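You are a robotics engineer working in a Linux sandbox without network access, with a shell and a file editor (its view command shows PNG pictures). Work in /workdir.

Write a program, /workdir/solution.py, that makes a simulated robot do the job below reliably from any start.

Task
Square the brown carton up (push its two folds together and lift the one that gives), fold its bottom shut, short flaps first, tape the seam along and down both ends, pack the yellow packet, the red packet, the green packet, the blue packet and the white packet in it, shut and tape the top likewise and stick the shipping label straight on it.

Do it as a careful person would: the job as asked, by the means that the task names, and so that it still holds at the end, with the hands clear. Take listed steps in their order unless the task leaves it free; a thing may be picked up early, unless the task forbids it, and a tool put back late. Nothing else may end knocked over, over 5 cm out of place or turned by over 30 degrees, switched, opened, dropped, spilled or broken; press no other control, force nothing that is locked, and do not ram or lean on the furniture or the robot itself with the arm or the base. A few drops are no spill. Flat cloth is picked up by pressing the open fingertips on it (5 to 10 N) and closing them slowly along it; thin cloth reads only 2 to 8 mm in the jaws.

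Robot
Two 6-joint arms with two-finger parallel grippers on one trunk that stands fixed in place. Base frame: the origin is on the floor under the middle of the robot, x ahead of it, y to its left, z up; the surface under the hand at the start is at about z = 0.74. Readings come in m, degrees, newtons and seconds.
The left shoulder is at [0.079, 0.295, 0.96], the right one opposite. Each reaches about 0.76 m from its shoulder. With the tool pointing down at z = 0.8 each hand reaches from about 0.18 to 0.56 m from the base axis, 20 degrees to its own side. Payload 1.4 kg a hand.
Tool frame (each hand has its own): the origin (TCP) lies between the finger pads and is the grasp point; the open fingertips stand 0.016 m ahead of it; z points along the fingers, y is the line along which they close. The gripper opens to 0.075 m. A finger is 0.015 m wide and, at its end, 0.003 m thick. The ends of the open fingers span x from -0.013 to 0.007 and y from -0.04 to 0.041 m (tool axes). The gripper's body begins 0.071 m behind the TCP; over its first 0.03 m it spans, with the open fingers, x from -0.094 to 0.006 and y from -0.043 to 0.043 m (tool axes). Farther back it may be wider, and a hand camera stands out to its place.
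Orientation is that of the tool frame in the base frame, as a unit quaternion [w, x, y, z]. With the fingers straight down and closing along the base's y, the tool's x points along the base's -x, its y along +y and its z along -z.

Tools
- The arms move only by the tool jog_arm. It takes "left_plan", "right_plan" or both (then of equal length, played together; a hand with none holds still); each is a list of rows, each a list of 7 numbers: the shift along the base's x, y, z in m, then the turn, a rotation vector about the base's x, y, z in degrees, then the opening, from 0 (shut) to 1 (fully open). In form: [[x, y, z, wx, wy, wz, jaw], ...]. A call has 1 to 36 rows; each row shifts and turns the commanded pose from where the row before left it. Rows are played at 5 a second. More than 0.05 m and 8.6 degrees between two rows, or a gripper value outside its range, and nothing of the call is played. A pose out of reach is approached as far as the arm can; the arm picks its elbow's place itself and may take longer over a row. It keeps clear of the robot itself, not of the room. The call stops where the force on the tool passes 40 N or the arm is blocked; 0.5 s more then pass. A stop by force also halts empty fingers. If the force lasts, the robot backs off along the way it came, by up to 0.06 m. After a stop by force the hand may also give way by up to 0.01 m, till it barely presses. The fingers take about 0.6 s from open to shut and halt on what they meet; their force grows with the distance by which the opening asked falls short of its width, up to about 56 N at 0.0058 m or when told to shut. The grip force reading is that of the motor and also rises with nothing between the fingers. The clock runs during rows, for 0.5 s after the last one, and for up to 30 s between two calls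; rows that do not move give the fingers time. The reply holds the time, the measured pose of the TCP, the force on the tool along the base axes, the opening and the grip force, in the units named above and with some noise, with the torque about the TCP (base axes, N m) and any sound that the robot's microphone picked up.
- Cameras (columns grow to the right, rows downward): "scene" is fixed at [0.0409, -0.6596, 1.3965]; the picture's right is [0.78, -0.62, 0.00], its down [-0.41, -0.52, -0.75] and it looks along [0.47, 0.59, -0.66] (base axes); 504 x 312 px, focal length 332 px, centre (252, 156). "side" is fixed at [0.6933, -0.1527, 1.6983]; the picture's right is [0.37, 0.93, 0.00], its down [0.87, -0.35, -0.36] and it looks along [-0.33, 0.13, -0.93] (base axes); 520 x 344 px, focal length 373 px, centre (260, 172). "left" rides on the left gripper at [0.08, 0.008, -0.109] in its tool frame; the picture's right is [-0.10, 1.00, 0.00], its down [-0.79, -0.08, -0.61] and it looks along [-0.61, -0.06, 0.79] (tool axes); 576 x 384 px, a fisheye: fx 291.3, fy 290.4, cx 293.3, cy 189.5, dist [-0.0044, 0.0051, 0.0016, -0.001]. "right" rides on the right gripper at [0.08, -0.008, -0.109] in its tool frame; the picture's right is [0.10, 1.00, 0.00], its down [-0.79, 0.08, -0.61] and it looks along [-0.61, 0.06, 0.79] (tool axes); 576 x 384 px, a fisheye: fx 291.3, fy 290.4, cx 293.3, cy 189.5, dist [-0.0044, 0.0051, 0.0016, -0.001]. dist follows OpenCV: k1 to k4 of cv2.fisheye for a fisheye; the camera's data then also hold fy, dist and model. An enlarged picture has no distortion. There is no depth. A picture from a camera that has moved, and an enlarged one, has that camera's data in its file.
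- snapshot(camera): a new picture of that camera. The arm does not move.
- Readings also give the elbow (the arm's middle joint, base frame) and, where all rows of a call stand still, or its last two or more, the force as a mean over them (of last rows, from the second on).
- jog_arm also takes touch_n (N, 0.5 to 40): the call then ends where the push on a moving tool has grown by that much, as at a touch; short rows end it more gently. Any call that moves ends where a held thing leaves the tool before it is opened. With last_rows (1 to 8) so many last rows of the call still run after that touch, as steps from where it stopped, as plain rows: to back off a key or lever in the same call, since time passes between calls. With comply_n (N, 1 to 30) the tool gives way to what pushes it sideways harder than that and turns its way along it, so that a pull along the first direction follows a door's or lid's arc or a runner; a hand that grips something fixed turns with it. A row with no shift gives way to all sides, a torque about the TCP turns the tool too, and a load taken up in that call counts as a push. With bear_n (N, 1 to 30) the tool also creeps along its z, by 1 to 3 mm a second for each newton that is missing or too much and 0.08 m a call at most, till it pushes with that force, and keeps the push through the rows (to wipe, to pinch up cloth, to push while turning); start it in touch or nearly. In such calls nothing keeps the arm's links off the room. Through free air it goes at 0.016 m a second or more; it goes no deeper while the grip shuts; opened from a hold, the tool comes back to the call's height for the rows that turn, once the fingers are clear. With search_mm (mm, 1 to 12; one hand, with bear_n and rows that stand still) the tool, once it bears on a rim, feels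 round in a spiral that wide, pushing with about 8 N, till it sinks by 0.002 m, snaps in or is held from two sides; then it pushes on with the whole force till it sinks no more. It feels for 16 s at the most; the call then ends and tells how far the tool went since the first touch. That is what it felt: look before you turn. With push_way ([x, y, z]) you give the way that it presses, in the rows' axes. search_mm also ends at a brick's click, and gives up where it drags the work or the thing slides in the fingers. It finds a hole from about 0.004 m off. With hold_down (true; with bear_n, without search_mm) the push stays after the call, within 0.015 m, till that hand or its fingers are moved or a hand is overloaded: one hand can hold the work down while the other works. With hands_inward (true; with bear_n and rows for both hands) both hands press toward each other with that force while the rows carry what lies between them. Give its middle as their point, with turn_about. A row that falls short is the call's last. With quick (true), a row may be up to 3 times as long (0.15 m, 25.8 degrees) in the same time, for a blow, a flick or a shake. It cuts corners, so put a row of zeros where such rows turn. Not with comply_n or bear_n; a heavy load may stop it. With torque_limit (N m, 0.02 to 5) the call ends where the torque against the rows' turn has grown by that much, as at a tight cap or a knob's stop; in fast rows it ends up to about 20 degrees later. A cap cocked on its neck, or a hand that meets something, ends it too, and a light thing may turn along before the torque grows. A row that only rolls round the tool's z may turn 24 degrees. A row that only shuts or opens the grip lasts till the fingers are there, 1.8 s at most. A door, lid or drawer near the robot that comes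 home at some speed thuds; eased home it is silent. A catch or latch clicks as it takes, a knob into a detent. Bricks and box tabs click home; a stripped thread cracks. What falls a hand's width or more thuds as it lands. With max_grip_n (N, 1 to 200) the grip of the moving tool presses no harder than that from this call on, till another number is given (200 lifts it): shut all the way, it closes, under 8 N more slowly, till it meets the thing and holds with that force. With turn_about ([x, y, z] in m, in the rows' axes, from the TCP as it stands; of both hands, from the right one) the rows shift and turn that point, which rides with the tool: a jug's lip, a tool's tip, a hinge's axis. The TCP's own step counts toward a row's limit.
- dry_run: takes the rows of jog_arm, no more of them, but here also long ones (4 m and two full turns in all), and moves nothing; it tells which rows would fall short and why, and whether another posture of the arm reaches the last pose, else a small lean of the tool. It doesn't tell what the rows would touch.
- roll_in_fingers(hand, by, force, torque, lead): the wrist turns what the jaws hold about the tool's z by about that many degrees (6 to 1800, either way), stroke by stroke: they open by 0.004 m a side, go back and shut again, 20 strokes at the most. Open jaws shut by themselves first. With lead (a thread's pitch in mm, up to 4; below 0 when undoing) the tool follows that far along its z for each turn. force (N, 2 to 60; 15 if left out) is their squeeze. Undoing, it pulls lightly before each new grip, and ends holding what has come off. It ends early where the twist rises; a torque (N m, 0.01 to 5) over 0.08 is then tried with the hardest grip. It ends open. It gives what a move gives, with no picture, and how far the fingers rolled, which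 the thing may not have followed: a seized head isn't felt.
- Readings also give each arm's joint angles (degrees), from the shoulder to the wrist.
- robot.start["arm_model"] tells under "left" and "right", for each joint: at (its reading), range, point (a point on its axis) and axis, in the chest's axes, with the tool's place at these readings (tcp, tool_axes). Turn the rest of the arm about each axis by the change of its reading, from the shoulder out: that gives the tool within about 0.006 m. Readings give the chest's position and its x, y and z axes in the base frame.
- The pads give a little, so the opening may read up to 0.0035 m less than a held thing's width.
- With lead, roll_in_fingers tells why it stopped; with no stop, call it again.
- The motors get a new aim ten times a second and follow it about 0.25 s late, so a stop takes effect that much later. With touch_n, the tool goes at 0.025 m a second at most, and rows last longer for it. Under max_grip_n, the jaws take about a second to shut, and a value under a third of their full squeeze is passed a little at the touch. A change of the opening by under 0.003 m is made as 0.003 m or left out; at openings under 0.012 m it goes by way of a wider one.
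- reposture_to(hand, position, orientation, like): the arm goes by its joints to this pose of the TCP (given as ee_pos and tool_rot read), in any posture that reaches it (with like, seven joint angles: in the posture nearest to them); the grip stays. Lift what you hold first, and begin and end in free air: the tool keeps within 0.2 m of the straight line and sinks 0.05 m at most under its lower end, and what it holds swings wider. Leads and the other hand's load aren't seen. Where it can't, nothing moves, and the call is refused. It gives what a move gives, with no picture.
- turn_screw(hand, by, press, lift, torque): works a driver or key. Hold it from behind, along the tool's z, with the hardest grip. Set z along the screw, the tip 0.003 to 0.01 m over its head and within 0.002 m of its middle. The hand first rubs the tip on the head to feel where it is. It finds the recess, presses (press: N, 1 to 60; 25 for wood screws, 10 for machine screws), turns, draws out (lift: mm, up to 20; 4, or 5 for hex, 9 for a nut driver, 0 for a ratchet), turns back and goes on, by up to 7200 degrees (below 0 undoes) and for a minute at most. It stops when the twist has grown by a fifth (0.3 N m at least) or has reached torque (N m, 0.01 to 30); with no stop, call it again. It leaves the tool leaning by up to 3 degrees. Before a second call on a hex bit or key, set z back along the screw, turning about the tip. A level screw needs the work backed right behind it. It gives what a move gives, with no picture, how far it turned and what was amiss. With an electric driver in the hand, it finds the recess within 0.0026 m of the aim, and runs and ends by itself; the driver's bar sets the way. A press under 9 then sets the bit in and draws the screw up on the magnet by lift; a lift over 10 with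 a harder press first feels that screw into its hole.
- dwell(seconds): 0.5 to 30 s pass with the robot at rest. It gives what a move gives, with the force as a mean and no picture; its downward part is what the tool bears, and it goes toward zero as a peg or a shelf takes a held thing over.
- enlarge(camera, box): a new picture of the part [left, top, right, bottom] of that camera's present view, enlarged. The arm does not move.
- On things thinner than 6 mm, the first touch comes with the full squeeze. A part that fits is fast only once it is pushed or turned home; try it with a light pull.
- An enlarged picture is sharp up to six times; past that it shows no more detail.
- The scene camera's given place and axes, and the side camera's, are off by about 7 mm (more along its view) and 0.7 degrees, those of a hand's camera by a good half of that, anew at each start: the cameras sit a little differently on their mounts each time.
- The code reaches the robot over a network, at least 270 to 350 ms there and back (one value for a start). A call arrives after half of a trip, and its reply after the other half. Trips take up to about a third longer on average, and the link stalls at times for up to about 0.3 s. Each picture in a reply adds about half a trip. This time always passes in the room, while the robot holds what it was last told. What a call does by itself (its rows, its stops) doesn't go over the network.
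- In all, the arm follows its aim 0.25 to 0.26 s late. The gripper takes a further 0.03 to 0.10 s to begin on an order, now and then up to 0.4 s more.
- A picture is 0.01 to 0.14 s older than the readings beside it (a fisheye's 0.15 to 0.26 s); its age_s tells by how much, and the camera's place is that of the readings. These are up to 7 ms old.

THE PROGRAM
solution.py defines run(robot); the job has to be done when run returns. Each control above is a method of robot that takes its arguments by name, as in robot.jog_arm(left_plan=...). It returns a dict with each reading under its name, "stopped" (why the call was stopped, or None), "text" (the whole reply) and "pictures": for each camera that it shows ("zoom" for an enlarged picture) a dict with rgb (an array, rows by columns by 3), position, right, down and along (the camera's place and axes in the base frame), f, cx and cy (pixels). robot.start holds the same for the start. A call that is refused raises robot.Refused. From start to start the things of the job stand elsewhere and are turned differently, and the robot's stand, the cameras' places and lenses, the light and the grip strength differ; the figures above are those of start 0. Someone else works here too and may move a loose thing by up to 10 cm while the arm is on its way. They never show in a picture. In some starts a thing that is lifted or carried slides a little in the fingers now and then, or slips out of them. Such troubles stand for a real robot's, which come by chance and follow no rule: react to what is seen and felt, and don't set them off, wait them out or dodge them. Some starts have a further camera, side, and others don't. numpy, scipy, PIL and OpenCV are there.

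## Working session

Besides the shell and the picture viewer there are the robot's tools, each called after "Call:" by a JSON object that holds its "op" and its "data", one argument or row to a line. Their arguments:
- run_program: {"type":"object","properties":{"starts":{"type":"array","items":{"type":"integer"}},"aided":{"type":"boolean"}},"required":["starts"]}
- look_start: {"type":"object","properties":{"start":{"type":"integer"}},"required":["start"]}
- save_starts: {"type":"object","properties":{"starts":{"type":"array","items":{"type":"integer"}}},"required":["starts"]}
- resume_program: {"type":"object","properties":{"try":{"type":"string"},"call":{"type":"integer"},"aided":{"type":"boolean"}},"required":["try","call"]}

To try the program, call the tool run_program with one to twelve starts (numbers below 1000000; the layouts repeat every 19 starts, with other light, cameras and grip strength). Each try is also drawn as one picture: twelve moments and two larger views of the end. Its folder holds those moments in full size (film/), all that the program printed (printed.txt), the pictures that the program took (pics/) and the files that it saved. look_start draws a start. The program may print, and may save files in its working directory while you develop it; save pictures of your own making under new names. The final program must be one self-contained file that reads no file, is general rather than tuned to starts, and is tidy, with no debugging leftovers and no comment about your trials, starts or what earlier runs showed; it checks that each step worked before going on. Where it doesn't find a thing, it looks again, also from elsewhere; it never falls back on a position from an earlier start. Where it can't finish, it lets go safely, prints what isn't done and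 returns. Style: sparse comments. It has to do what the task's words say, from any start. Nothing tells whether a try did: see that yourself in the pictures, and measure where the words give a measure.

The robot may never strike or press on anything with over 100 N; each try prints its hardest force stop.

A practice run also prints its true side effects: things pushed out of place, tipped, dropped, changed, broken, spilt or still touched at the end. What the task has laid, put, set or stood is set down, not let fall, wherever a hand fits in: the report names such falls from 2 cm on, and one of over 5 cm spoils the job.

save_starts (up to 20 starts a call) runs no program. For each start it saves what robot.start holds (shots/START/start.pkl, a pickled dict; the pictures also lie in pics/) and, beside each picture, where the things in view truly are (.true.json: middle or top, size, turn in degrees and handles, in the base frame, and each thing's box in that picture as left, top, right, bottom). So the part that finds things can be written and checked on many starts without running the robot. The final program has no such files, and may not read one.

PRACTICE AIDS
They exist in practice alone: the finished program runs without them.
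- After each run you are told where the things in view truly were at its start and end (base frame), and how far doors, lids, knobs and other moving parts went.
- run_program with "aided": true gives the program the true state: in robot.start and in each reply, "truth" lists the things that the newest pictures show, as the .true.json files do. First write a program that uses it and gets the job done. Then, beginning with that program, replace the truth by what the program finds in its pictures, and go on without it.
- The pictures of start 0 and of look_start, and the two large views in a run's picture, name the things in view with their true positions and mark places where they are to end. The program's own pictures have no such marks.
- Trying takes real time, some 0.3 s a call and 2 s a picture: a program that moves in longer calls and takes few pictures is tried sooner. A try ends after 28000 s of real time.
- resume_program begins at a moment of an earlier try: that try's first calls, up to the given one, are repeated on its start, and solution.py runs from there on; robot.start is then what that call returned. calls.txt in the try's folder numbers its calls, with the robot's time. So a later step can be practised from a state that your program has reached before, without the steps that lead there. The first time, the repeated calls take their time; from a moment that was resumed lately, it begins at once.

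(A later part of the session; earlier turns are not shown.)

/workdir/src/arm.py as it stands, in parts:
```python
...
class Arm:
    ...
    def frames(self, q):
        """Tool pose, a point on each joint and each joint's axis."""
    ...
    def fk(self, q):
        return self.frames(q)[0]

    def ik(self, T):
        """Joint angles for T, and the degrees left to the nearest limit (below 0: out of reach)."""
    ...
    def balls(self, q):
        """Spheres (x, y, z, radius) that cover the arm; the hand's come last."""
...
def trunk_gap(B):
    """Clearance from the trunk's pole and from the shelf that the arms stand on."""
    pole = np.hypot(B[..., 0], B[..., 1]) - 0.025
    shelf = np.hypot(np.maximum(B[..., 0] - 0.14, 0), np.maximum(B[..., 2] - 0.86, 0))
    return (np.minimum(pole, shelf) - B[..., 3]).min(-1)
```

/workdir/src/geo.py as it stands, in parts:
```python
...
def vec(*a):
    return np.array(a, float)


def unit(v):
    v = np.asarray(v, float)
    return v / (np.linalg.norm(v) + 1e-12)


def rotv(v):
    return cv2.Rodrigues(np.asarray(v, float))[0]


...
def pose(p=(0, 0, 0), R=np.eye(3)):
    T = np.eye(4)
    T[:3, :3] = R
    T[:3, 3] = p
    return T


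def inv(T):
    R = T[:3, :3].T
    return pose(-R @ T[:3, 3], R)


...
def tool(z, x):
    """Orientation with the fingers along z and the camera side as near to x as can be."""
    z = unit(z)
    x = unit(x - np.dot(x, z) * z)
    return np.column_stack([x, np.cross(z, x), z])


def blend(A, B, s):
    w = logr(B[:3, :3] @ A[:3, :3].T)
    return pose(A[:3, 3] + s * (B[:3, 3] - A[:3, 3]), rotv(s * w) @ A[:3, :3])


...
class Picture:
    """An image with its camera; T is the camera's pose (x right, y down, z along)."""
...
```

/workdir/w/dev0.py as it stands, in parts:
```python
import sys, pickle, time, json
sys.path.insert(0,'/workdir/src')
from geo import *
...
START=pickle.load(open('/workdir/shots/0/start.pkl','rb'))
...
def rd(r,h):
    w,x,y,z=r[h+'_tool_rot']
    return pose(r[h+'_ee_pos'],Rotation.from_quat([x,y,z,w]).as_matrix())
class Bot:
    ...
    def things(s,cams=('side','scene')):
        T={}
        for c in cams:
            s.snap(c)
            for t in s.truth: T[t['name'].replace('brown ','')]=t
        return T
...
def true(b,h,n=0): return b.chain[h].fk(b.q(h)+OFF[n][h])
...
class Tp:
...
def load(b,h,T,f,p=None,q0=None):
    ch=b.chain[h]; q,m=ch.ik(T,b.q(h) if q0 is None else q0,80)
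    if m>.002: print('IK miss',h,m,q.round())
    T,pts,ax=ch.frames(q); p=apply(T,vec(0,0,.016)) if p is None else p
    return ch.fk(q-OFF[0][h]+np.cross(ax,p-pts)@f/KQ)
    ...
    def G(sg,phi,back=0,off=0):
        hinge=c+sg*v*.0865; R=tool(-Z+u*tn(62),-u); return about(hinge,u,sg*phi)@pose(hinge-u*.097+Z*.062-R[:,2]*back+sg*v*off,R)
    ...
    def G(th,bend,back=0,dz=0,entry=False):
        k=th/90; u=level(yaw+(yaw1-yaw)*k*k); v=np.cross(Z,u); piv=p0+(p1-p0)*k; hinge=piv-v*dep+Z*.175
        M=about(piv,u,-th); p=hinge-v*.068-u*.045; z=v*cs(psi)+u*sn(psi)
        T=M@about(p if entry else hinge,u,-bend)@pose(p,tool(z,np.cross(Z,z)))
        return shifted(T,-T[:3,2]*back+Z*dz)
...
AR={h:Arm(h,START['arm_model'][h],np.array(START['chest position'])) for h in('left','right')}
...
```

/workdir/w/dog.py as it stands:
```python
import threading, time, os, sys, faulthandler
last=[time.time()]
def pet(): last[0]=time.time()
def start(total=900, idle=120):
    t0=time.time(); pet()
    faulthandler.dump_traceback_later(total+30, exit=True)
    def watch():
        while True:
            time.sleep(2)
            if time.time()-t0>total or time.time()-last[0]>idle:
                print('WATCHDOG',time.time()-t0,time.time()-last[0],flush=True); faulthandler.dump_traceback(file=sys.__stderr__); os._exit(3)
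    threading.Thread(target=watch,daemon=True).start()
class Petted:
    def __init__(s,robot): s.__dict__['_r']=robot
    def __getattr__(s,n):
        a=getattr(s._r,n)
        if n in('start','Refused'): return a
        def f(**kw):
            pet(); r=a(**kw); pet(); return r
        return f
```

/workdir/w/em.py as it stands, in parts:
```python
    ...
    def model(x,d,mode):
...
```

```bash
cd /workdir/w; cat > t21.py <<'E'
from dev0 import *
for n in (0,1,8,17):
    data=pickle.load(open(f'../runs/005_start{n}/cal.pkl','rb'))[0]
    for h in('left','right'):
        D=[d for d in data if d['h']==h]; A=AR[h]
        qc=np.array([A.ik(d['cmd'])[0] for d in D]); qr=np.array([A.ik(rd(d['r'],h))[0] for d in D]); qq=np.array([np.array(d['r'][h+'_joint angles'])[A.USED] for d in D])
        pre=np.array([A.ik(blend(D[i-1]['cmd'],D[i]['cmd'],.85))[0] for i in range(len(D))])
        sg=np.clip((qc-pre)/.5,-1,1)[1:]; e=(qr-qc)[1:]
        T,p,ax=A.frames(qr[1:]); com=T[:,:3,3]-T[:,:3,2]*.1-T[:,:3,0]*.04
        tg=(ax*np.cross(com[:,None]-p,-Z)).sum(-1)
        s='%2d %s ik-read %.2f |'%(n,h[0],abs(qr-qq).max())
        for j in range(6):
            M=np.c_[sg[:,j],tg[:,j]]; x=np.linalg.lstsq(M,e[:,j],rcond=None)[0]; s+=' f%.2f g%.1f (%.2f>%.2f)'%(*x,np.sqrt((e[:,j]**2).mean()),(e[:,j]-M@x).std())
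        print(s)
E
python3 t21.py; python3 - <<'E'
import pickle,json
for n in (0,5,18):
    S=pickle.load(open(f'/workdir/shots/{n}/start.pkl','rb')); print(S['chest position'],S['chest axes'],S['arm_model']['left']['point'][0],S['arm_model']['right']['point'][0])
print(S.keys()); print({k:v for k,v in S['pictures']['left'].items() if k!='rgb'})
E
```

```text
 0 l ik-read 0.32 | f0.10 g0.0 (0.32>0.30) f-0.09 g-0.7 (0.32>0.23) f-0.22 g0.5 (0.55>0.47) f-0.80 g-7.5 (1.07>0.75) f-0.64 g8.6 (0.83>0.46) f-0.67 g-228.9 (0.98>0.64)
 0 r ik-read 0.17 | f-0.05 g0.0 (0.36>0.32) f-0.16 g0.0 (0.45>0.42) f-0.27 g1.3 (0.68>0.52) f-0.76 g-5.6 (0.97>0.50) f-0.57 g2.8 (0.57>0.21) f-0.81 g-15.0 (0.89>0.36)
 1 l ik-read 0.35 | f-0.29 g0.0 (0.92>0.41) f-0.17 g1.1 (0.50>0.44) f-0.06 g-1.4 (0.74>0.69) f-0.15 g0.9 (0.70>0.67) f-0.73 g-8.5 (0.99>0.39) f-0.56 g619.3 (2.39>0.86)
 1 r ik-read 0.26 | f-0.11 g0.0 (0.26>0.23) f-0.19 g-0.2 (0.47>0.42) f-0.18 g-1.3 (0.65>0.55) f-0.70 g-10.8 (2.15>1.89) f-0.36 g-9.3 (1.08>1.00) f-0.78 g444.3 (1.78>1.58)
 8 l ik-read 0.20 | f0.02 g0.0 (0.20>0.11) f-0.32 g0.3 (0.37>0.18) f-0.23 g1.2 (0.54>0.37) f-0.76 g-8.3 (0.77>0.32) f-0.57 g5.1 (0.58>0.18) f-0.54 g-118.3 (0.55>0.12)
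 8 r ik-read 0.20 | f-0.06 g0.0 (0.31>0.30) f-0.12 g-0.8 (0.34>0.24) f-0.26 g1.5 (0.55>0.38) f-0.76 g2.2 (0.81>0.37) f-0.76 g0.6 (0.75>0.34) f-0.48 g22.6 (0.65>0.45)
17 l ik-read 0.23 | f-0.08 g0.0 (0.27>0.12) f-0.21 g0.5 (0.33>0.18) f-0.00 g-1.0 (0.38>0.28) f-0.20 g6.6 (0.54>0.34) f-0.66 g-1.5 (0.65>0.19) f-0.57 g318.3 (0.71>0.28)
17 r ik-read 0.29 | f-0.02 g0.0 (0.31>0.29) f-0.16 g0.4 (0.36>0.32) f-0.07 g0.4 (0.34>0.32) f-0.51 g4.7 (0.70>0.38) f-0.67 g0.2 (0.71>0.35) f-0.49 g88.8 (0.61>0.41)
[0.0001, 0.0001, 0.96] [[1.0, -0.0004, 0.0], [0.0004, 1.0, 0.0], [0.0, 0.0, 1.0]] [0.06, 0.3, -0.0409] [0.06, -0.3, -0.0409]
[0.0, -0.0002, 0.9598] [[1.0, -0.0004, 0.0], [0.0004, 1.0, 0.0], [0.0, 0.0, 1.0]] [0.06, 0.3, -0.0409] [0.06, -0.3, -0.0409]
[0.0, -0.0001, 0.96] [[1.0, -0.0004, 0.0], [0.0004, 1.0, 0.0], [0.0, 0.0, 1.0]] [0.06, 0.3, -0.0409] [0.06, -0.3, -0.0409]
dict_keys(['stopped', 'text', 'time_s', 'left_ee_pos', 'left_tool_rot', 'left_ft_force', 'left_wrist_torque', 'left_opening', 'left_finger_force', 'left_joint angles', 'left_elbow', 'right_ee_pos', 'right_tool_rot', 'right_ft_force', 'right_wrist_torque', 'right_opening', 'right_finger_force', 'right_joint angles', 'right_elbow', 'chest position', 'chest axes', 'pictures', 'arm_model'])
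{'position': array([0.2735, 0.4913, 1.064 ]), 'right': array([0.0867, 0.9962, 0.0104]), 'down': array([ 0.7852, -0.0747,  0.6149]), 'along': array([ 0.6133, -0.0452, -0.7886]), 'f': 291.3, 'cx': 293.3, 'cy': 189.5, 'fy': 290.4, 'dist': array([-0.0044,  0.0051,  0.0016, -0.001 ]), 'model': 'fisheye', 'age_s': 0.256}
```

```bash
cd /workdir/w
cat > t22.py <<'E'
from dev0 import *
rng=np.random.default_rng(0); A=AR['right']
C=inv(rd(START,'right'))@Picture(START['pictures']['right']).T
q=rng.uniform([-30,-40,30,-80,25,-110],[90,60,160,80,155,110],(400000,6)).round()
T=A.fk(q); Tc=T@C; B=A.balls(q)[:,6:]
d=unit(vec(0,-.25,1)); al=Tc[:,:3,:3]@d; hit=Tc[:,:3,3]+al*((.76-Tc[:,2,3])/al[:,2])[:,None]
ok=(al[:,2]<-.62)&(abs(hit[:,0]-.46)<.10)&(abs(hit[:,1]+.03)<.16)&((B[:,:,2]-B[:,:,3]).min(1)>.9)&((B[:,:,0]+B[:,:,3]).max(1)<.54)&((B[:,:,1]+B[:,:,3]).max(1)<.16)&(trunk_gap(B)>.06)&(Tc[:,2,3]>1.0)&(Tc[:,2,3]<1.22)&(T[:,0,3]>.22)&(A.ik(T)[1]>7)
q=q[ok][:1500]; print(ok.sum())
def cam(q,x): return A.fk(q+x[:6])@C@pose(x[6:9]/1000,rotv(np.radians(x[9:12])))
def jac(f,q):
    T0=f(q,np.zeros(12)); J=[]
    for k in range(12):
        T=f(q,np.eye(12)[k]*.01); J.append(np.c_[(T-T0)[:,:3,3]*1000,np.degrees(Rotation.from_matrix(T[:,:3,:3]@np.swapaxes(T0[:,:3,:3],1,2)).as_rotvec())]/.01)
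    return np.stack(J,-1),T0
J,T0=jac(cam,q); ctr=vec(.42,-.1,.76)
def gauge(T):
    p=(T[:,:3,3]-ctr)*1000; G=np.zeros((len(p),6,7)); G[:,:3,:3]=np.eye(3); G[:,3:,3:6]=np.eye(3)
    for k in range(3): G[:,:3,3+k]=np.cross(np.eye(3)[k],p)*np.pi/180
    G[:,:3,6]=p/100; return G
W=vec(1,1,1,5,5,5)[:,None]/1.0
M=np.concatenate([J,-gauge(T0)],-1)*W; H=np.einsum('nij,nik->njk',M,M)
prior=np.diag(1/vec(2,1,1,3,2,3,3,3,6,.5,.5,.5,100,100,2,.3,.3,100,100)**2)
P=[]
for _ in range(3000):
    z=unit(-Z+rng.normal(0,.5,3)*[1,1,0]+vec(.2,.2,0)); P.append(pose(rng.uniform([.3,-.4,.76],[.55,0,.95]),tool(z,rng.normal(size=3)-X)))
qw,m=A.ik(np.array(P)); qw=qw[m>5][:300]
Jw,Tw=jac(lambda q,x:A.fk(q+x[:6]),qw); Mw=np.concatenate([Jw,-gauge(Tw)],-1)[:,:3]; Q=np.einsum('nij,nik->jk',Mw,Mw)/len(qw)
Ma=np.concatenate([Jw,0*gauge(Tw)],-1)[:,:3]; Qa=np.einsum('nij,nik->jk',Ma,Ma)/len(qw)
for N in(8,10):
    S=list(rng.choice(len(q),N))
    for it in range(4*N):
        S.pop(0); base=prior+H[S].sum(0); c=np.einsum('nij,ij->n',np.linalg.inv(base+H),Q+.2*Qa); c[S]=1e9; S.append(c.argmin())
    K=np.linalg.inv(prior+H[S].sum(0)); print(N,'rel rms',np.sqrt((K*Q).sum()),'abs',np.sqrt((K*Qa).sum()))
    import itertools
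    o=[S.pop(int(np.argmin(q[S,0])))]
    while S: o.append(S.pop(int(np.argmin(abs(q[S]-q[o[-1]]).max(1)))))
    print(q[o].astype(int).tolist()); print(A.fk(q[o])[:,:3,3].round(2).tolist())
E
python3 t22.py
```

```text
1827
8 rel rms 1.2222710623884305 abs 13.141848483153176
[[-21, -33, 160, 18, 48, 64], [-17, 35, 89, 73, 41, 109], [40, 54, 42, 63, 86, 72], [66, -21, 159, 12, 152, -72], [68, 0, 145, -15, 139, -103], [-18, -28, 110, 69, 74, -91], [24, 30, 66, 78, 69, -104], [56, 27, 93, 73, 121, -103]]
[[0.29, -0.24, 0.93], [0.47, -0.26, 0.94], [0.45, 0.1, 0.92], [0.29, -0.2, 0.96], [0.33, -0.05, 0.97], [0.3, -0.37, 1.07], [0.45, -0.1, 0.98], [0.36, -0.08, 0.93]]
10 rel rms 1.1100368177575006 abs 13.129288248931658
[[-29, 21, 109, 56, 40, 8], [-21, -33, 160, 18, 48, 64], [38, 0, 138, -1, 70, 105], [-17, 35, 89, 73, 41, 109], [34, 46, 52, 80, 110, 48], [69, -24, 99, 79, 123, -38], [63, 32, 89, 80, 131, -85], [24, 30, 66, 78, 69, -104], [-26, -31, 128, 69, 65, -105], [66, -21, 159, 12, 152, -72]]
[[0.37, -0.32, 0.92], [0.29, -0.24, 0.93], [0.3, 0.01, 0.93], [0.47, -0.26, 0.94], [0.44, -0.08, 0.93], [0.23, -0.16, 1.13], [0.34, -0.07, 0.95], [0.45, -0.1, 0.98], [0.26, -0.36, 0.98], [0.29, -0.2, 0.96]]
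```

```bash
cd /workdir; cp src/geo.py w/geo_old.py; cp src/arm.py w/arm_old.py; mkdir -p old && cp src/geo.py old/geo.py && cp src/arm.py old/arm.py && sed -i "s#/workdir/src#/workdir/old#" w/dev0.py && rm w/geo_old.py w/arm_old.py
cat > src/geo.py <<'E'
"""Squares up a flat carton, tapes its bottom, packs five packets, tapes its top and labels it."""
import itertools
import math
import re

import cv2
import numpy as np
from scipy.sparse.csgraph import dijkstra
from scipy.spatial.transform import Rotation

X, Y, Z = np.eye(3)
HANDS = ('left', 'right')
SIDE = {'left': -1, 'right': 1}
OTHER = {'left': 'right', 'right': 'left'}
TABLE = 0.74


class Trouble(Exception):
    """A step did not go as it should."""


# ---------------------------------------------------------------- geometry

def vec(*a):
    return np.array(a, float)


def sin(deg):
    return math.sin(math.radians(deg))


def cos(deg):
    return math.cos(math.radians(deg))


def tan(deg):
    return math.tan(math.radians(deg))


def norm(v):
    return np.linalg.norm(v, axis=-1)


def dot(a, b):
    return np.sum(a * b, -1)


def unit(v):
    return v / (norm(v)[..., None] + 1e-12)


def rotv(v):
    return cv2.Rodrigues(np.asarray(v, float))[0]


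def rot(axis, deg):
    return rotv(unit(axis) * math.radians(deg))


def logr(R):
    return Rotation.from_matrix(R).as_rotvec()


def angle(A, B):
    return math.degrees(math.acos(np.clip((np.sum(A[:3, :3] * B[:3, :3]) - 1) / 2, -1, 1)))


def pose(p=(0, 0, 0), R=np.eye(3)):
    T = np.eye(4)
    T[:3, :3] = R
    T[:3, 3] = p
    return T


def placed(x, y, z, yaw):
    """Upright pose; the arguments may be arrays."""
    x, y, z, a = np.broadcast_arrays(x, y, z, np.radians(yaw))
    T = np.zeros(x.shape + (4, 4))
    T[..., 0, 0] = T[..., 1, 1] = np.cos(a)
    T[..., 1, 0], T[..., 0, 1] = np.sin(a), -np.sin(a)
    T[..., 2, 2] = T[..., 3, 3] = 1
    T[..., :3, 3] = np.stack([x, y, z], -1)
    return T


def inv(T):
    R = T[:3, :3].T
    return pose(-R @ T[:3, 3], R)


def apply(T, P):
    P = np.asarray(P, float)
    if P.ndim == 1:
        return T[..., :3, :3] @ P + T[..., :3, 3]
    return P @ np.swapaxes(T[..., :3, :3], -1, -2) + T[..., None, :3, 3]


def about(point, axis, deg):
    R = rot(axis, deg)
    return pose(point - R @ point, R)


def shifted(T, d):
    T = np.array(T)
    T[..., :3, 3] += d
    return T


def backed(T, d):
    """T drawn back along its fingers."""
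    return shifted(T, -d * T[..., :3, 2])


def tool(z, x):
    """Orientation with the fingers along z and the camera side as near to x as can be."""
    z = unit(z)
    x = unit(x - np.dot(x, z) * z)
    return np.column_stack([x, np.cross(z, x), z])


def tip(p, R):
    """Tool pose that has the fingers' ends at p."""
    return pose(p - R[:, 2] * 0.016, R)


def blend(A, B, s):
    w = logr(B[:3, :3] @ A[:3, :3].T)
    return pose(A[:3, 3] + s * (B[:3, 3] - A[:3, 3]), rotv(s * w) @ A[:3, :3])


def wrap(a, period=360.0):
    return (a + period / 2) % period - period / 2


def heading(v):
    return math.degrees(math.atan2(v[1], v[0]))


def level(deg):
    return vec(cos(deg), sin(deg), 0)


def grid(*axes):
    return np.stack(np.meshgrid(*axes, indexing='ij'), -1).reshape(-1, len(axes)).astype(float)


class Box:
    def __init__(self, T, size):
        self.T, self.half = T, np.asarray(size, float) / 2

    def distance(self, P):
        d = np.abs((P - self.T[:3, 3]) @ self.T[:3, :3]) - self.half
        return norm(np.maximum(d, 0)) + np.minimum(d.max(-1), 0)

    def corners(self):
        return apply(self.T, grid(*[(-h, h) for h in self.half]))
E
cat > src/arm.py <<'E'
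from geo import *

# ---------------------------------------------------------------- kinematics

UPPER, FORE, RISE, WRIST = 0.264, 0.245, 0.06, 0.074
TCP_FROM_WRIST = vec(0.044, 0, 0.1664)
STIFFNESS = vec(1.8, 4, 4, 0.33, 0.19, 0.2)
STROKE = 0.075
FINGERTIP = vec(0, 0, 0.016)
DOWN = tool(-Z, -X)

HULL_BALLS = np.array([
    [0, 0, 0.008, 0.008], [-0.008, 0, -0.01, 0.016], [-0.02, 0, -0.035, 0.03],
    [-0.02, 0.025, -0.07, 0.03], [-0.02, -0.025, -0.07, 0.03], [-0.07, 0.025, -0.07, 0.028],
    [-0.07, -0.025, -0.07, 0.028], [-0.044, 0, -0.11, 0.033], [-0.044, 0, -0.145, 0.036],
    [0.02, 0, -0.12, 0.01], [0.05, 0, -0.12, 0.01], [0.085, 0, -0.12, 0.017]])
FINGER_BALLS = np.array([[x, r, z, r] for z, r, xs in (
    (0.013, 0.0025, (0.004, -0.005)), (0.002, 0.0035, (0.003, -0.015)), (-0.011, 0.0045, (0.002, -0.012, -0.027)),
    (-0.026, 0.007, (-0.001, -0.02, -0.039)), (-0.043, 0.0095, (-0.003, -0.03, -0.057)),
    (-0.061, 0.011, (-0.005, -0.032, -0.058, -0.083))) for x in xs])
PLATE_BALLS = np.array([[x, y, -0.08, 0.012] for x in (-0.005, -0.044, -0.083) for y in (-0.032, 0, 0.032)])
LEANS = np.array([np.eye(3)] + [rot(axis, a) for a in (2, 4, 6, 9, 12, 15, 19, 24, 30, 37, 45, 55)
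                                for axis in grid(*[(-1, 0, 1)] * 3) if axis.any()])


def hand_balls(opening):
    finger = FINGER_BALLS + (0, opening / 2, 0, 0)
    return np.vstack([finger, finger * (1, -1, 1, 1), PLATE_BALLS, HULL_BALLS[7:]])


def carried(T, balls):
    p = apply(T, balls[:, :3])
    return np.concatenate([p, np.broadcast_to(balls[:, 3:], p.shape[:-1] + (1,))], -1)


def gap(A, B):
    d = norm(A[..., :, None, :3] - B[..., None, :, :3])
    return (d - A[..., :, None, 3] - B[..., None, :, 3]).min((-1, -2))


def box_gap(balls, boxes):
    out = np.ones(balls.shape[:-2])
    for box in boxes:
        out = np.minimum(out, (box.distance(balls[..., :3]) - balls[..., 3]).min(-1))
    return out


def trunk_gap(B):
    """Clearance from the room that the robot keeps free round its pole and shelf."""
    pole = np.hypot(B[..., 0], B[..., 1]) - 0.025
    dx, dz = B[..., 0] - 0.165, B[..., 2] - 0.865
    shelf = np.hypot(np.maximum(dx, 0), np.maximum(dz, 0)) + np.minimum(np.maximum(dx, dz), 0)
    return (np.minimum(pole, shelf) - B[..., 3]).min(-1)


class Arm:
    """One arm; poses and joint sets may be stacked."""
    USED = [0, 1, 3, 4, 5, 6]

    def __init__(self, side, model, chest):
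        self.s = SIDE[side]
        self.lo, self.hi = np.array(model['range'])[self.USED].T
        self.base = np.array(model['point'][0]) * (1, 1, 0) + chest
        self.offset = np.zeros(6)

    def frames(self, q):
        """Tool pose, a point on each joint and each joint's axis."""
        a = np.radians(np.asarray(q, float))[..., None]
        s, turn = self.s, self.s * a[..., 0, :]
        out, side = X * np.cos(turn) + Y * np.sin(turn), Y * np.cos(turn) - X * np.sin(turn)

        def ahead(pitch):
            return out * np.cos(pitch) - Z * np.sin(pitch)

        p1 = a[..., 1, :] - np.pi / 2
        p2 = p1 + a[..., 2, :]
        p3 = p2 + a[..., 3, :]
        shoulder = self.base + 0.02 * out
        elbow = shoulder + UPPER * ahead(p1)
        knuckle = elbow + FORE * ahead(p2) + RISE * ahead(p2 - np.pi / 2)
        wrist = knuckle + WRIST * ahead(p3)
        x0 = ahead(p3 + np.pi / 2)
        z = ahead(p3) * np.sin(a[..., 4, :]) + s * side * np.cos(a[..., 4, :])
        x = x0 * np.cos(a[..., 5, :]) + s * np.cross(z, x0) * np.sin(a[..., 5, :])
        T = np.zeros(out.shape[:-1] + (4, 4))
        T[..., :3, :3] = np.stack([x, np.cross(z, x), z], -1)
        T[..., :3, 3] = wrist + T[..., :3, :3] @ TCP_FROM_WRIST
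        T[..., 3, 3] = 1
        pts = np.stack([self.base + 0 * out, shoulder, elbow, knuckle, wrist, wrist], -2)
        return T, pts, np.stack([s * Z + 0 * out, side, side, side, s * x0, s * z], -2)

    def fk(self, q):
        return self.frames(q)[0]

    def ik(self, T):
        """Joint angles for T, and the degrees left to the nearest limit (below 0: out of reach)."""
        T = np.asarray(T)
        x, z = T[..., :3, 0], T[..., :3, 2]
        w = T[..., :3, 3] - T[..., :3, :3] @ TCP_FROM_WRIST - self.base
        turn = np.arctan2(w[..., 1], w[..., 0])
        out = X * np.cos(turn)[..., None] + Y * np.sin(turn)[..., None]
        pitch = np.arctan2(-z[..., 2], dot(z, out))
        x0 = -out * np.sin(pitch)[..., None] - Z * np.cos(pitch)[..., None]
        r = dot(w, out) - 0.02 - WRIST * np.cos(pitch)
        h = w[..., 2] + WRIST * np.sin(pitch)
        fore, kink = math.hypot(FORE, RISE), math.atan2(RISE, FORE)
        c = (r * r + h * h - UPPER ** 2 - fore ** 2) / (2 * UPPER * fore)
        bend = np.arccos(np.clip(c, -1, 1))
        j2 = np.arctan2(r, h) - np.arctan2(fore * np.sin(bend), UPPER + fore * np.cos(bend))
        j3 = bend + kink
        q = np.degrees(np.stack([
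            self.s * turn, j2, j3, wrap(pitch - j2 - j3 + np.pi / 2, 2 * np.pi),
            np.arccos(np.clip(self.s * dot(z, np.cross(Z, out)), -1, 1)),
            self.s * np.arctan2(dot(np.cross(x0, x), z), dot(x0, x))], -1))
        return q, np.minimum(self.margin(q), (0.98 - c) * 150)

    def margin(self, q):
        return np.minimum(q - self.offset - self.lo, self.hi + self.offset - q).min(-1)

    def nearest(self, T, point=FINGERTIP, keep=5):
        """T, leaned about a point of the tool as little as it takes to be in reach."""
        C = np.tile(T, (len(LEANS), 1, 1))
        C[:, :3, :3] = T[:3, :3] @ LEANS
        C[:, :3, 3] = apply(T, point) - C[:, :3, :3] @ point
        margin = self.ik(C)[1]
        first = np.argmax(margin >= min(keep, margin.max()))
        ring = slice(0, 1) if first == 0 else slice(first, first + 26 - (first - 1) % 26)
        return C[ring][margin[ring].argmax()]

    def give(self, q, point, force):
        """How far (degrees) the command has to lead q to exert this force at this point."""
        _, pts, axes = self.frames(q)
        lever = np.asarray(point)[..., None, :] - pts
        return dot(np.cross(axes, lever), np.asarray(force)[..., None, :]) / STIFFNESS

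    def balls(self, q, hand=HULL_BALLS):
        """Spheres (x, y, z, radius) that cover the arm; the hand's come last."""
        T, p, axes = self.frames(q)
        housing = p[..., 4, :] - 0.04 * self.s * axes[..., 4, :]
        parts = []
        for a, b, radius, n in ((p[..., 1, :], p[..., 2, :], 0.042, 6), (p[..., 2, :], p[..., 3, :], 0.04, 7),
                                (housing, p[..., 4, :], 0.037, 2)):
            line = a[..., None, :] + np.linspace(0, 1, n)[:, None] * (b - a)[..., None, :]
            parts.append(np.concatenate([line, np.full(line.shape[:-1] + (1,), radius)], -1))
        return np.concatenate(parts + [carried(T, hand)], -2)
E
cat > src/rig.py <<'E'
from arm import *

# ---------------------------------------------------------------- motion

NO_BALLS = np.zeros((0, 4))
PARK = {h: pose((0.27, -0.47 * SIDE[h], 1.0), DOWN) for h in HANDS}


class Press:
    """A tool pose at which a point (the fingertip if none is given) is to exert a force."""

    def __init__(self, T, force, point=None):
        self.T, self.force = T, force
        self.point = apply(T, FINGERTIP) if point is None else point


class Load:
    """What a hand carries, in its tool frame."""

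    def __init__(self, balls=NO_BALLS, weight=0.0, middle=np.zeros(3)):
        self.balls, self.weight, self.middle = balls, weight, middle


class Rig:
    """Both arms. Poses given and returned are true ones; the joints' offsets are allowed for here."""

    def __init__(self, robot):
        self.robot, self.reply = robot, robot.start
        self.arm = {h: Arm(h, self.reply['arm_model'][h], vec(*self.reply['chest position'])) for h in HANDS}
        self.sent = {h: self.read(h) for h in HANDS}
        self.unsure = {h: False for h in HANDS}
        self.jaw = {h: min(self.opening(h), STROKE) for h in HANDS}
        self.load = {h: Load() for h in HANDS}
        self.things = {}
        self.heard = []

    def call(self, name, **args):
        try:
            reply = getattr(self.robot, name)(**args)
        except self.robot.Refused as refusal:
            raise Trouble(f'{name} was refused: {refusal}') from None
        if 'left_ee_pos' in reply:
            self.reply = reply
        self.heard += re.findall(r'heard: (.*)', reply.get('text') or '')
        return reply

    def read(self, h):
        w, x, y, z = self.reply[h + '_tool_rot']
        return pose(self.reply[h + '_ee_pos'], Rotation.from_quat([x, y, z, w]).as_matrix())

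    def joints(self, h):
        return self.arm[h].ik(self.read(h))[0] + self.arm[h].offset

    def aimed(self, h):
        return self.arm[h].ik(self.sent[h])[0] + self.arm[h].offset

    def tool(self, h):
        return self.arm[h].fk(self.joints(h))

    def opening(self, h):
        return self.reply[h + '_opening']

    def force(self, h):
        return vec(*self.reply[h + '_ft_force'])

    def lead(self, h, q):
        arm, load = self.arm[h], self.load[h]
        return arm.give(q, apply(arm.fk(q), load.middle), Z * load.weight) if load.weight else 0

    def command(self, h, goal):
        arm = self.arm[h]
        T = goal.T if isinstance(goal, Press) else goal
        q, margin = arm.ik(T)
        if margin < 1:
            near = arm.nearest(T, keep=1.5)
            q, margin = arm.ik(near)
            if margin < 0 or angle(T, near) > 20:
                raise Trouble(f'the {h} hand cannot reach {T[:3, 3].round(3)}')
        lead = self.lead(h, q) + (arm.give(q, goal.point, goal.force) if isinstance(goal, Press) else 0)
        return arm.fk(np.clip(q - arm.offset + lead, arm.lo + 0.7, arm.hi - 0.7))

    def play(self, paths, jaw=None, step=0.03, turn=7.0, hold=0, **options):
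        """Plays commanded poses, the same number for each hand; True if it ended at a touch."""
        self.jaw.update({h: w for h, w in (jaw or {}).items() if w is not None})
        track = {h: [self.sent[h]] for h in paths}
        for ends in zip(*paths.values()):
            legs = [(h, track[h][-1], end) for h, end in zip(paths, ends)]
            n = max(max(norm((b - a)[:3, 3]) / step, angle(a, b) / turn, 1) for _, a, b in legs)
            n = math.ceil(n - 1e-6)
            for h, a, b in legs:
                track[h] += [blend(a, b, (k + 1) / n) for k in range(n)]
        for h in track:
            track[h] += track[h][-1:] * hold
        for first in range(0, len(next(iter(track.values()))) - 1, 36):
            plans = {}
            for h, poses in track.items():
                part = poses[first:first + 37]
                plans[h + '_plan'] = [[*map(float, (b - a)[:3, 3]), *map(float, np.degrees(logr(b[:3, :3] @ a[:3, :3].T))),
                                       float(min(1.0, self.jaw[h] / STROKE))] for a, b in zip(part, part[1:])]
                self.sent[h] = part[-1]
            reply = self.call('jog_arm', **plans, **options)
            short = re.search(r'.*out of reach.*', reply['text'])
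            if reply['stopped'] or short:
                for h in track:
                    self.sent[h], self.unsure[h] = self.read(h), True
                if 'touch_n' in options and not short and 'limit' not in reply['stopped']:
                    return True
                raise Trouble(reply['stopped'] or short.group())
        return False

    def move(self, h, goals, jaw=None, **options):
        goals = goals if isinstance(goals, list) else [goals]
        return self.play({h: [self.command(h, g) for g in goals]}, {h: jaw}, **options)

    def move_both(self, pairs, **options):
        return self.play({h: [self.command(h, pair[k]) for pair in pairs] for k, h in enumerate(HANDS)}, **options)

    def grip(self, h, jaw, force=None, hold=3):
        options = {} if force is None else {'max_grip_n': force}
        self.play({h: [self.sent[h]]}, {h: jaw}, hold=hold, **options)
        return self.opening(h)

    def settle(self, h, T, within=0.002):
        """Takes out what the soft joints trail; for free air."""
        now = self.tool(h)
        if norm((T - now)[:3, 3]) > within:
            self.play({h: [pose(self.sent[h][:3, 3] + 0.8 * (T - now)[:3, 3], self.sent[h][:3, :3])]})

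    def boxes(self, ignore=()):
        return [box for name, boxes in self.things.items() if name not in ignore for box in boxes]

    def room(self, h, q, jaw=None, ignore=(), other=True, load=None):
        """Clearance of the arm at joints q from the table, the things, the trunk and the other arm."""
        arm, load = self.arm[h], self.load[h].balls if load is None else load
        hull = arm.balls(q)
        fine = arm.balls(q, np.vstack([hand_balls(self.jaw[h] if jaw is None else jaw), load]))[..., 4:, :]
        room = np.minimum(box_gap(fine, self.boxes(ignore)), (fine[..., 2] - fine[..., 3]).min(-1) - TABLE)
        room = np.minimum(room, trunk_gap(np.concatenate([hull[..., 4:, :], fine[..., 11:, :]], -2)))
        if other:
            o = OTHER[h]
            theirs = self.arm[o].balls(self.aimed(o), np.vstack([HULL_BALLS, self.load[o].balls]))
            room = np.minimum(room, gap(arm.balls(q, np.vstack([HULL_BALLS, load])), theirs) - 0.02)
        return room

    def route(self, h, a, b, margin, **what):
        """A list of postures from a to b with free straight joint moves between them, or None."""
        arm, ends = self.arm[h], np.array([a, b])
        at_ends = self.room(h, ends, **what)

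        def free(p, q):
            path = np.linspace(p, q, int(np.abs(q - p).max() / 2.5) + 2)
            allowed = (at_ends - 0.002 + 0.0006 * np.abs(path[:, None] - ends).max(-1)).min(-1)
            return (self.room(h, path, **what) >= np.minimum(allowed, margin)).all()

        if free(a, b):
            return [a, b]
        rng = np.random.default_rng(0)
        away = [arm.nearest(shifted(backed(T, back), Z * up)) for T in arm.fk(ends)
                for back, up in ((0.04, 0), (0.1, 0), (0, 0.04), (0, 0.09), (0, 0.15), (0, 0.22), (0.05, 0.1))]
        away, reach = arm.ik(np.array(away))
        wild = a + rng.uniform(0, 1, (400, 1)) * (b - a) + rng.normal(0, 1, (400, 6)) * (20, 25, 25, 30, 25, 25)
        wild = wild[(arm.margin(wild) > 6) & (wild[:, 2] > 35) & (np.abs(wild[:, 4] - 90) < 70)]
        wild = wild[(np.abs(arm.ik(arm.fk(wild))[0] - wild).max(-1) < 1) & (arm.fk(wild)[:, 2, 2] < 0)]
        nodes = np.vstack([ends, away[reach > 2], wild[self.room(h, wild, **what) > margin + 0.01][:70]])
        cost = norm((nodes[:, None] - nodes) * (1.5, 1.5, 1, 0.7, 0.7, 0.4)) + 8
        known = set()
        for _ in range(400):
            before = dijkstra(cost, directed=False, indices=1, return_predecessors=True)[1]
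            if before[0] < 0:
                break
            chain = [0]
            while chain[-1] != 1:
                chain.append(before[chain[-1]])
            for i, j in zip(chain, chain[1:]):
                if (i, j) not in known and not free(nodes[i], nodes[j]):
                    cost[i, j] = cost[j, i] = 0
                    break
                known.add((i, j))
            else:
                return list(nodes[chain])
        return None

    def travel(self, h, goal, jaw=None, ignore=(), step=0.045):
        """Goes round everything to a pose or a posture."""
        arm = self.arm[h]
        if goal.shape == (4, 4):
            goal, margin = arm.ik(arm.nearest(goal, keep=2))
            if margin < 0:
                raise Trouble(f'the {h} hand cannot get there')
        what = dict(jaw=max(self.opening(h), jaw or 0), ignore=ignore)
        for margin in (0.025, 0.01, 0.002):
            route = self.route(h, self.joints(h), goal, margin, **what)
            if route:
                break
        else:
            raise Trouble(f'no free way for the {h} hand')
        poses = []
        for p, q in zip(route, route[1:]):
            line = np.linspace(p, q, 60)
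            line = arm.fk(np.clip(line - arm.offset + self.lead(h, line), arm.lo + 0.7, arm.hi - 0.7))
            last = line[0]
            for T, after in zip(line[1:], line[2:]):
                if norm((after - last)[:3, 3]) > step or angle(after, last) > 8:
                    poses.append(T)
                    last = T
            poses.append(line[-1])
        self.play({h: poses}, {h: jaw}, step=0.049, turn=8.5)
        if self.unsure[h]:
            x, y, z, w = map(float, Rotation.from_matrix(self.sent[h][:3, :3]).as_quat())
            self.call('reposture_to', hand=h, position=[*map(float, self.sent[h][:3, 3])], orientation=[w, x, y, z],
                      like=[*map(float, self.reply[h + '_joint angles'])])
            self.unsure[h] = False

    def travel_both(self, pair, jaws=(None, None), ignore=()):
        goals, jaws = dict(zip(HANDS, pair)), dict(zip(HANDS, jaws))
        postures = {h: self.arm[h].ik(goals[h])[0] for h in HANDS}
        apart = {h: gap(self.arm[h].balls(postures[h]), self.arm[OTHER[h]].balls(self.aimed(OTHER[h]))) for h in HANDS}
        first = max(HANDS, key=apart.get)
        if apart[first] < 0.04:
            self.park(OTHER[first])
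        for h in (first, OTHER[first]):
            self.travel(h, goals[h], jaws[h], ignore)

    def park(self, h, jaw=None):
        if norm((self.tool(h) - PARK[h])[:3, 3]) > 0.03:
            self.travel(h, PARK[h], jaw)
E
python3 - <<'E'
import sys; sys.path.insert(0,'/workdir/w')
import json
print(sorted({t['centre'][2] for n in range(19) for t in json.load(open(f'/workdir/shots/{n}/pics/000_scene.true.json'))['things'] if 'packet' in t['name'] and 'centre' in t}))
E
grep -h "touch" runs/0*/log.txt | sort | uniq -c | sort -rn | head -5
```

```text
[0.757]
```

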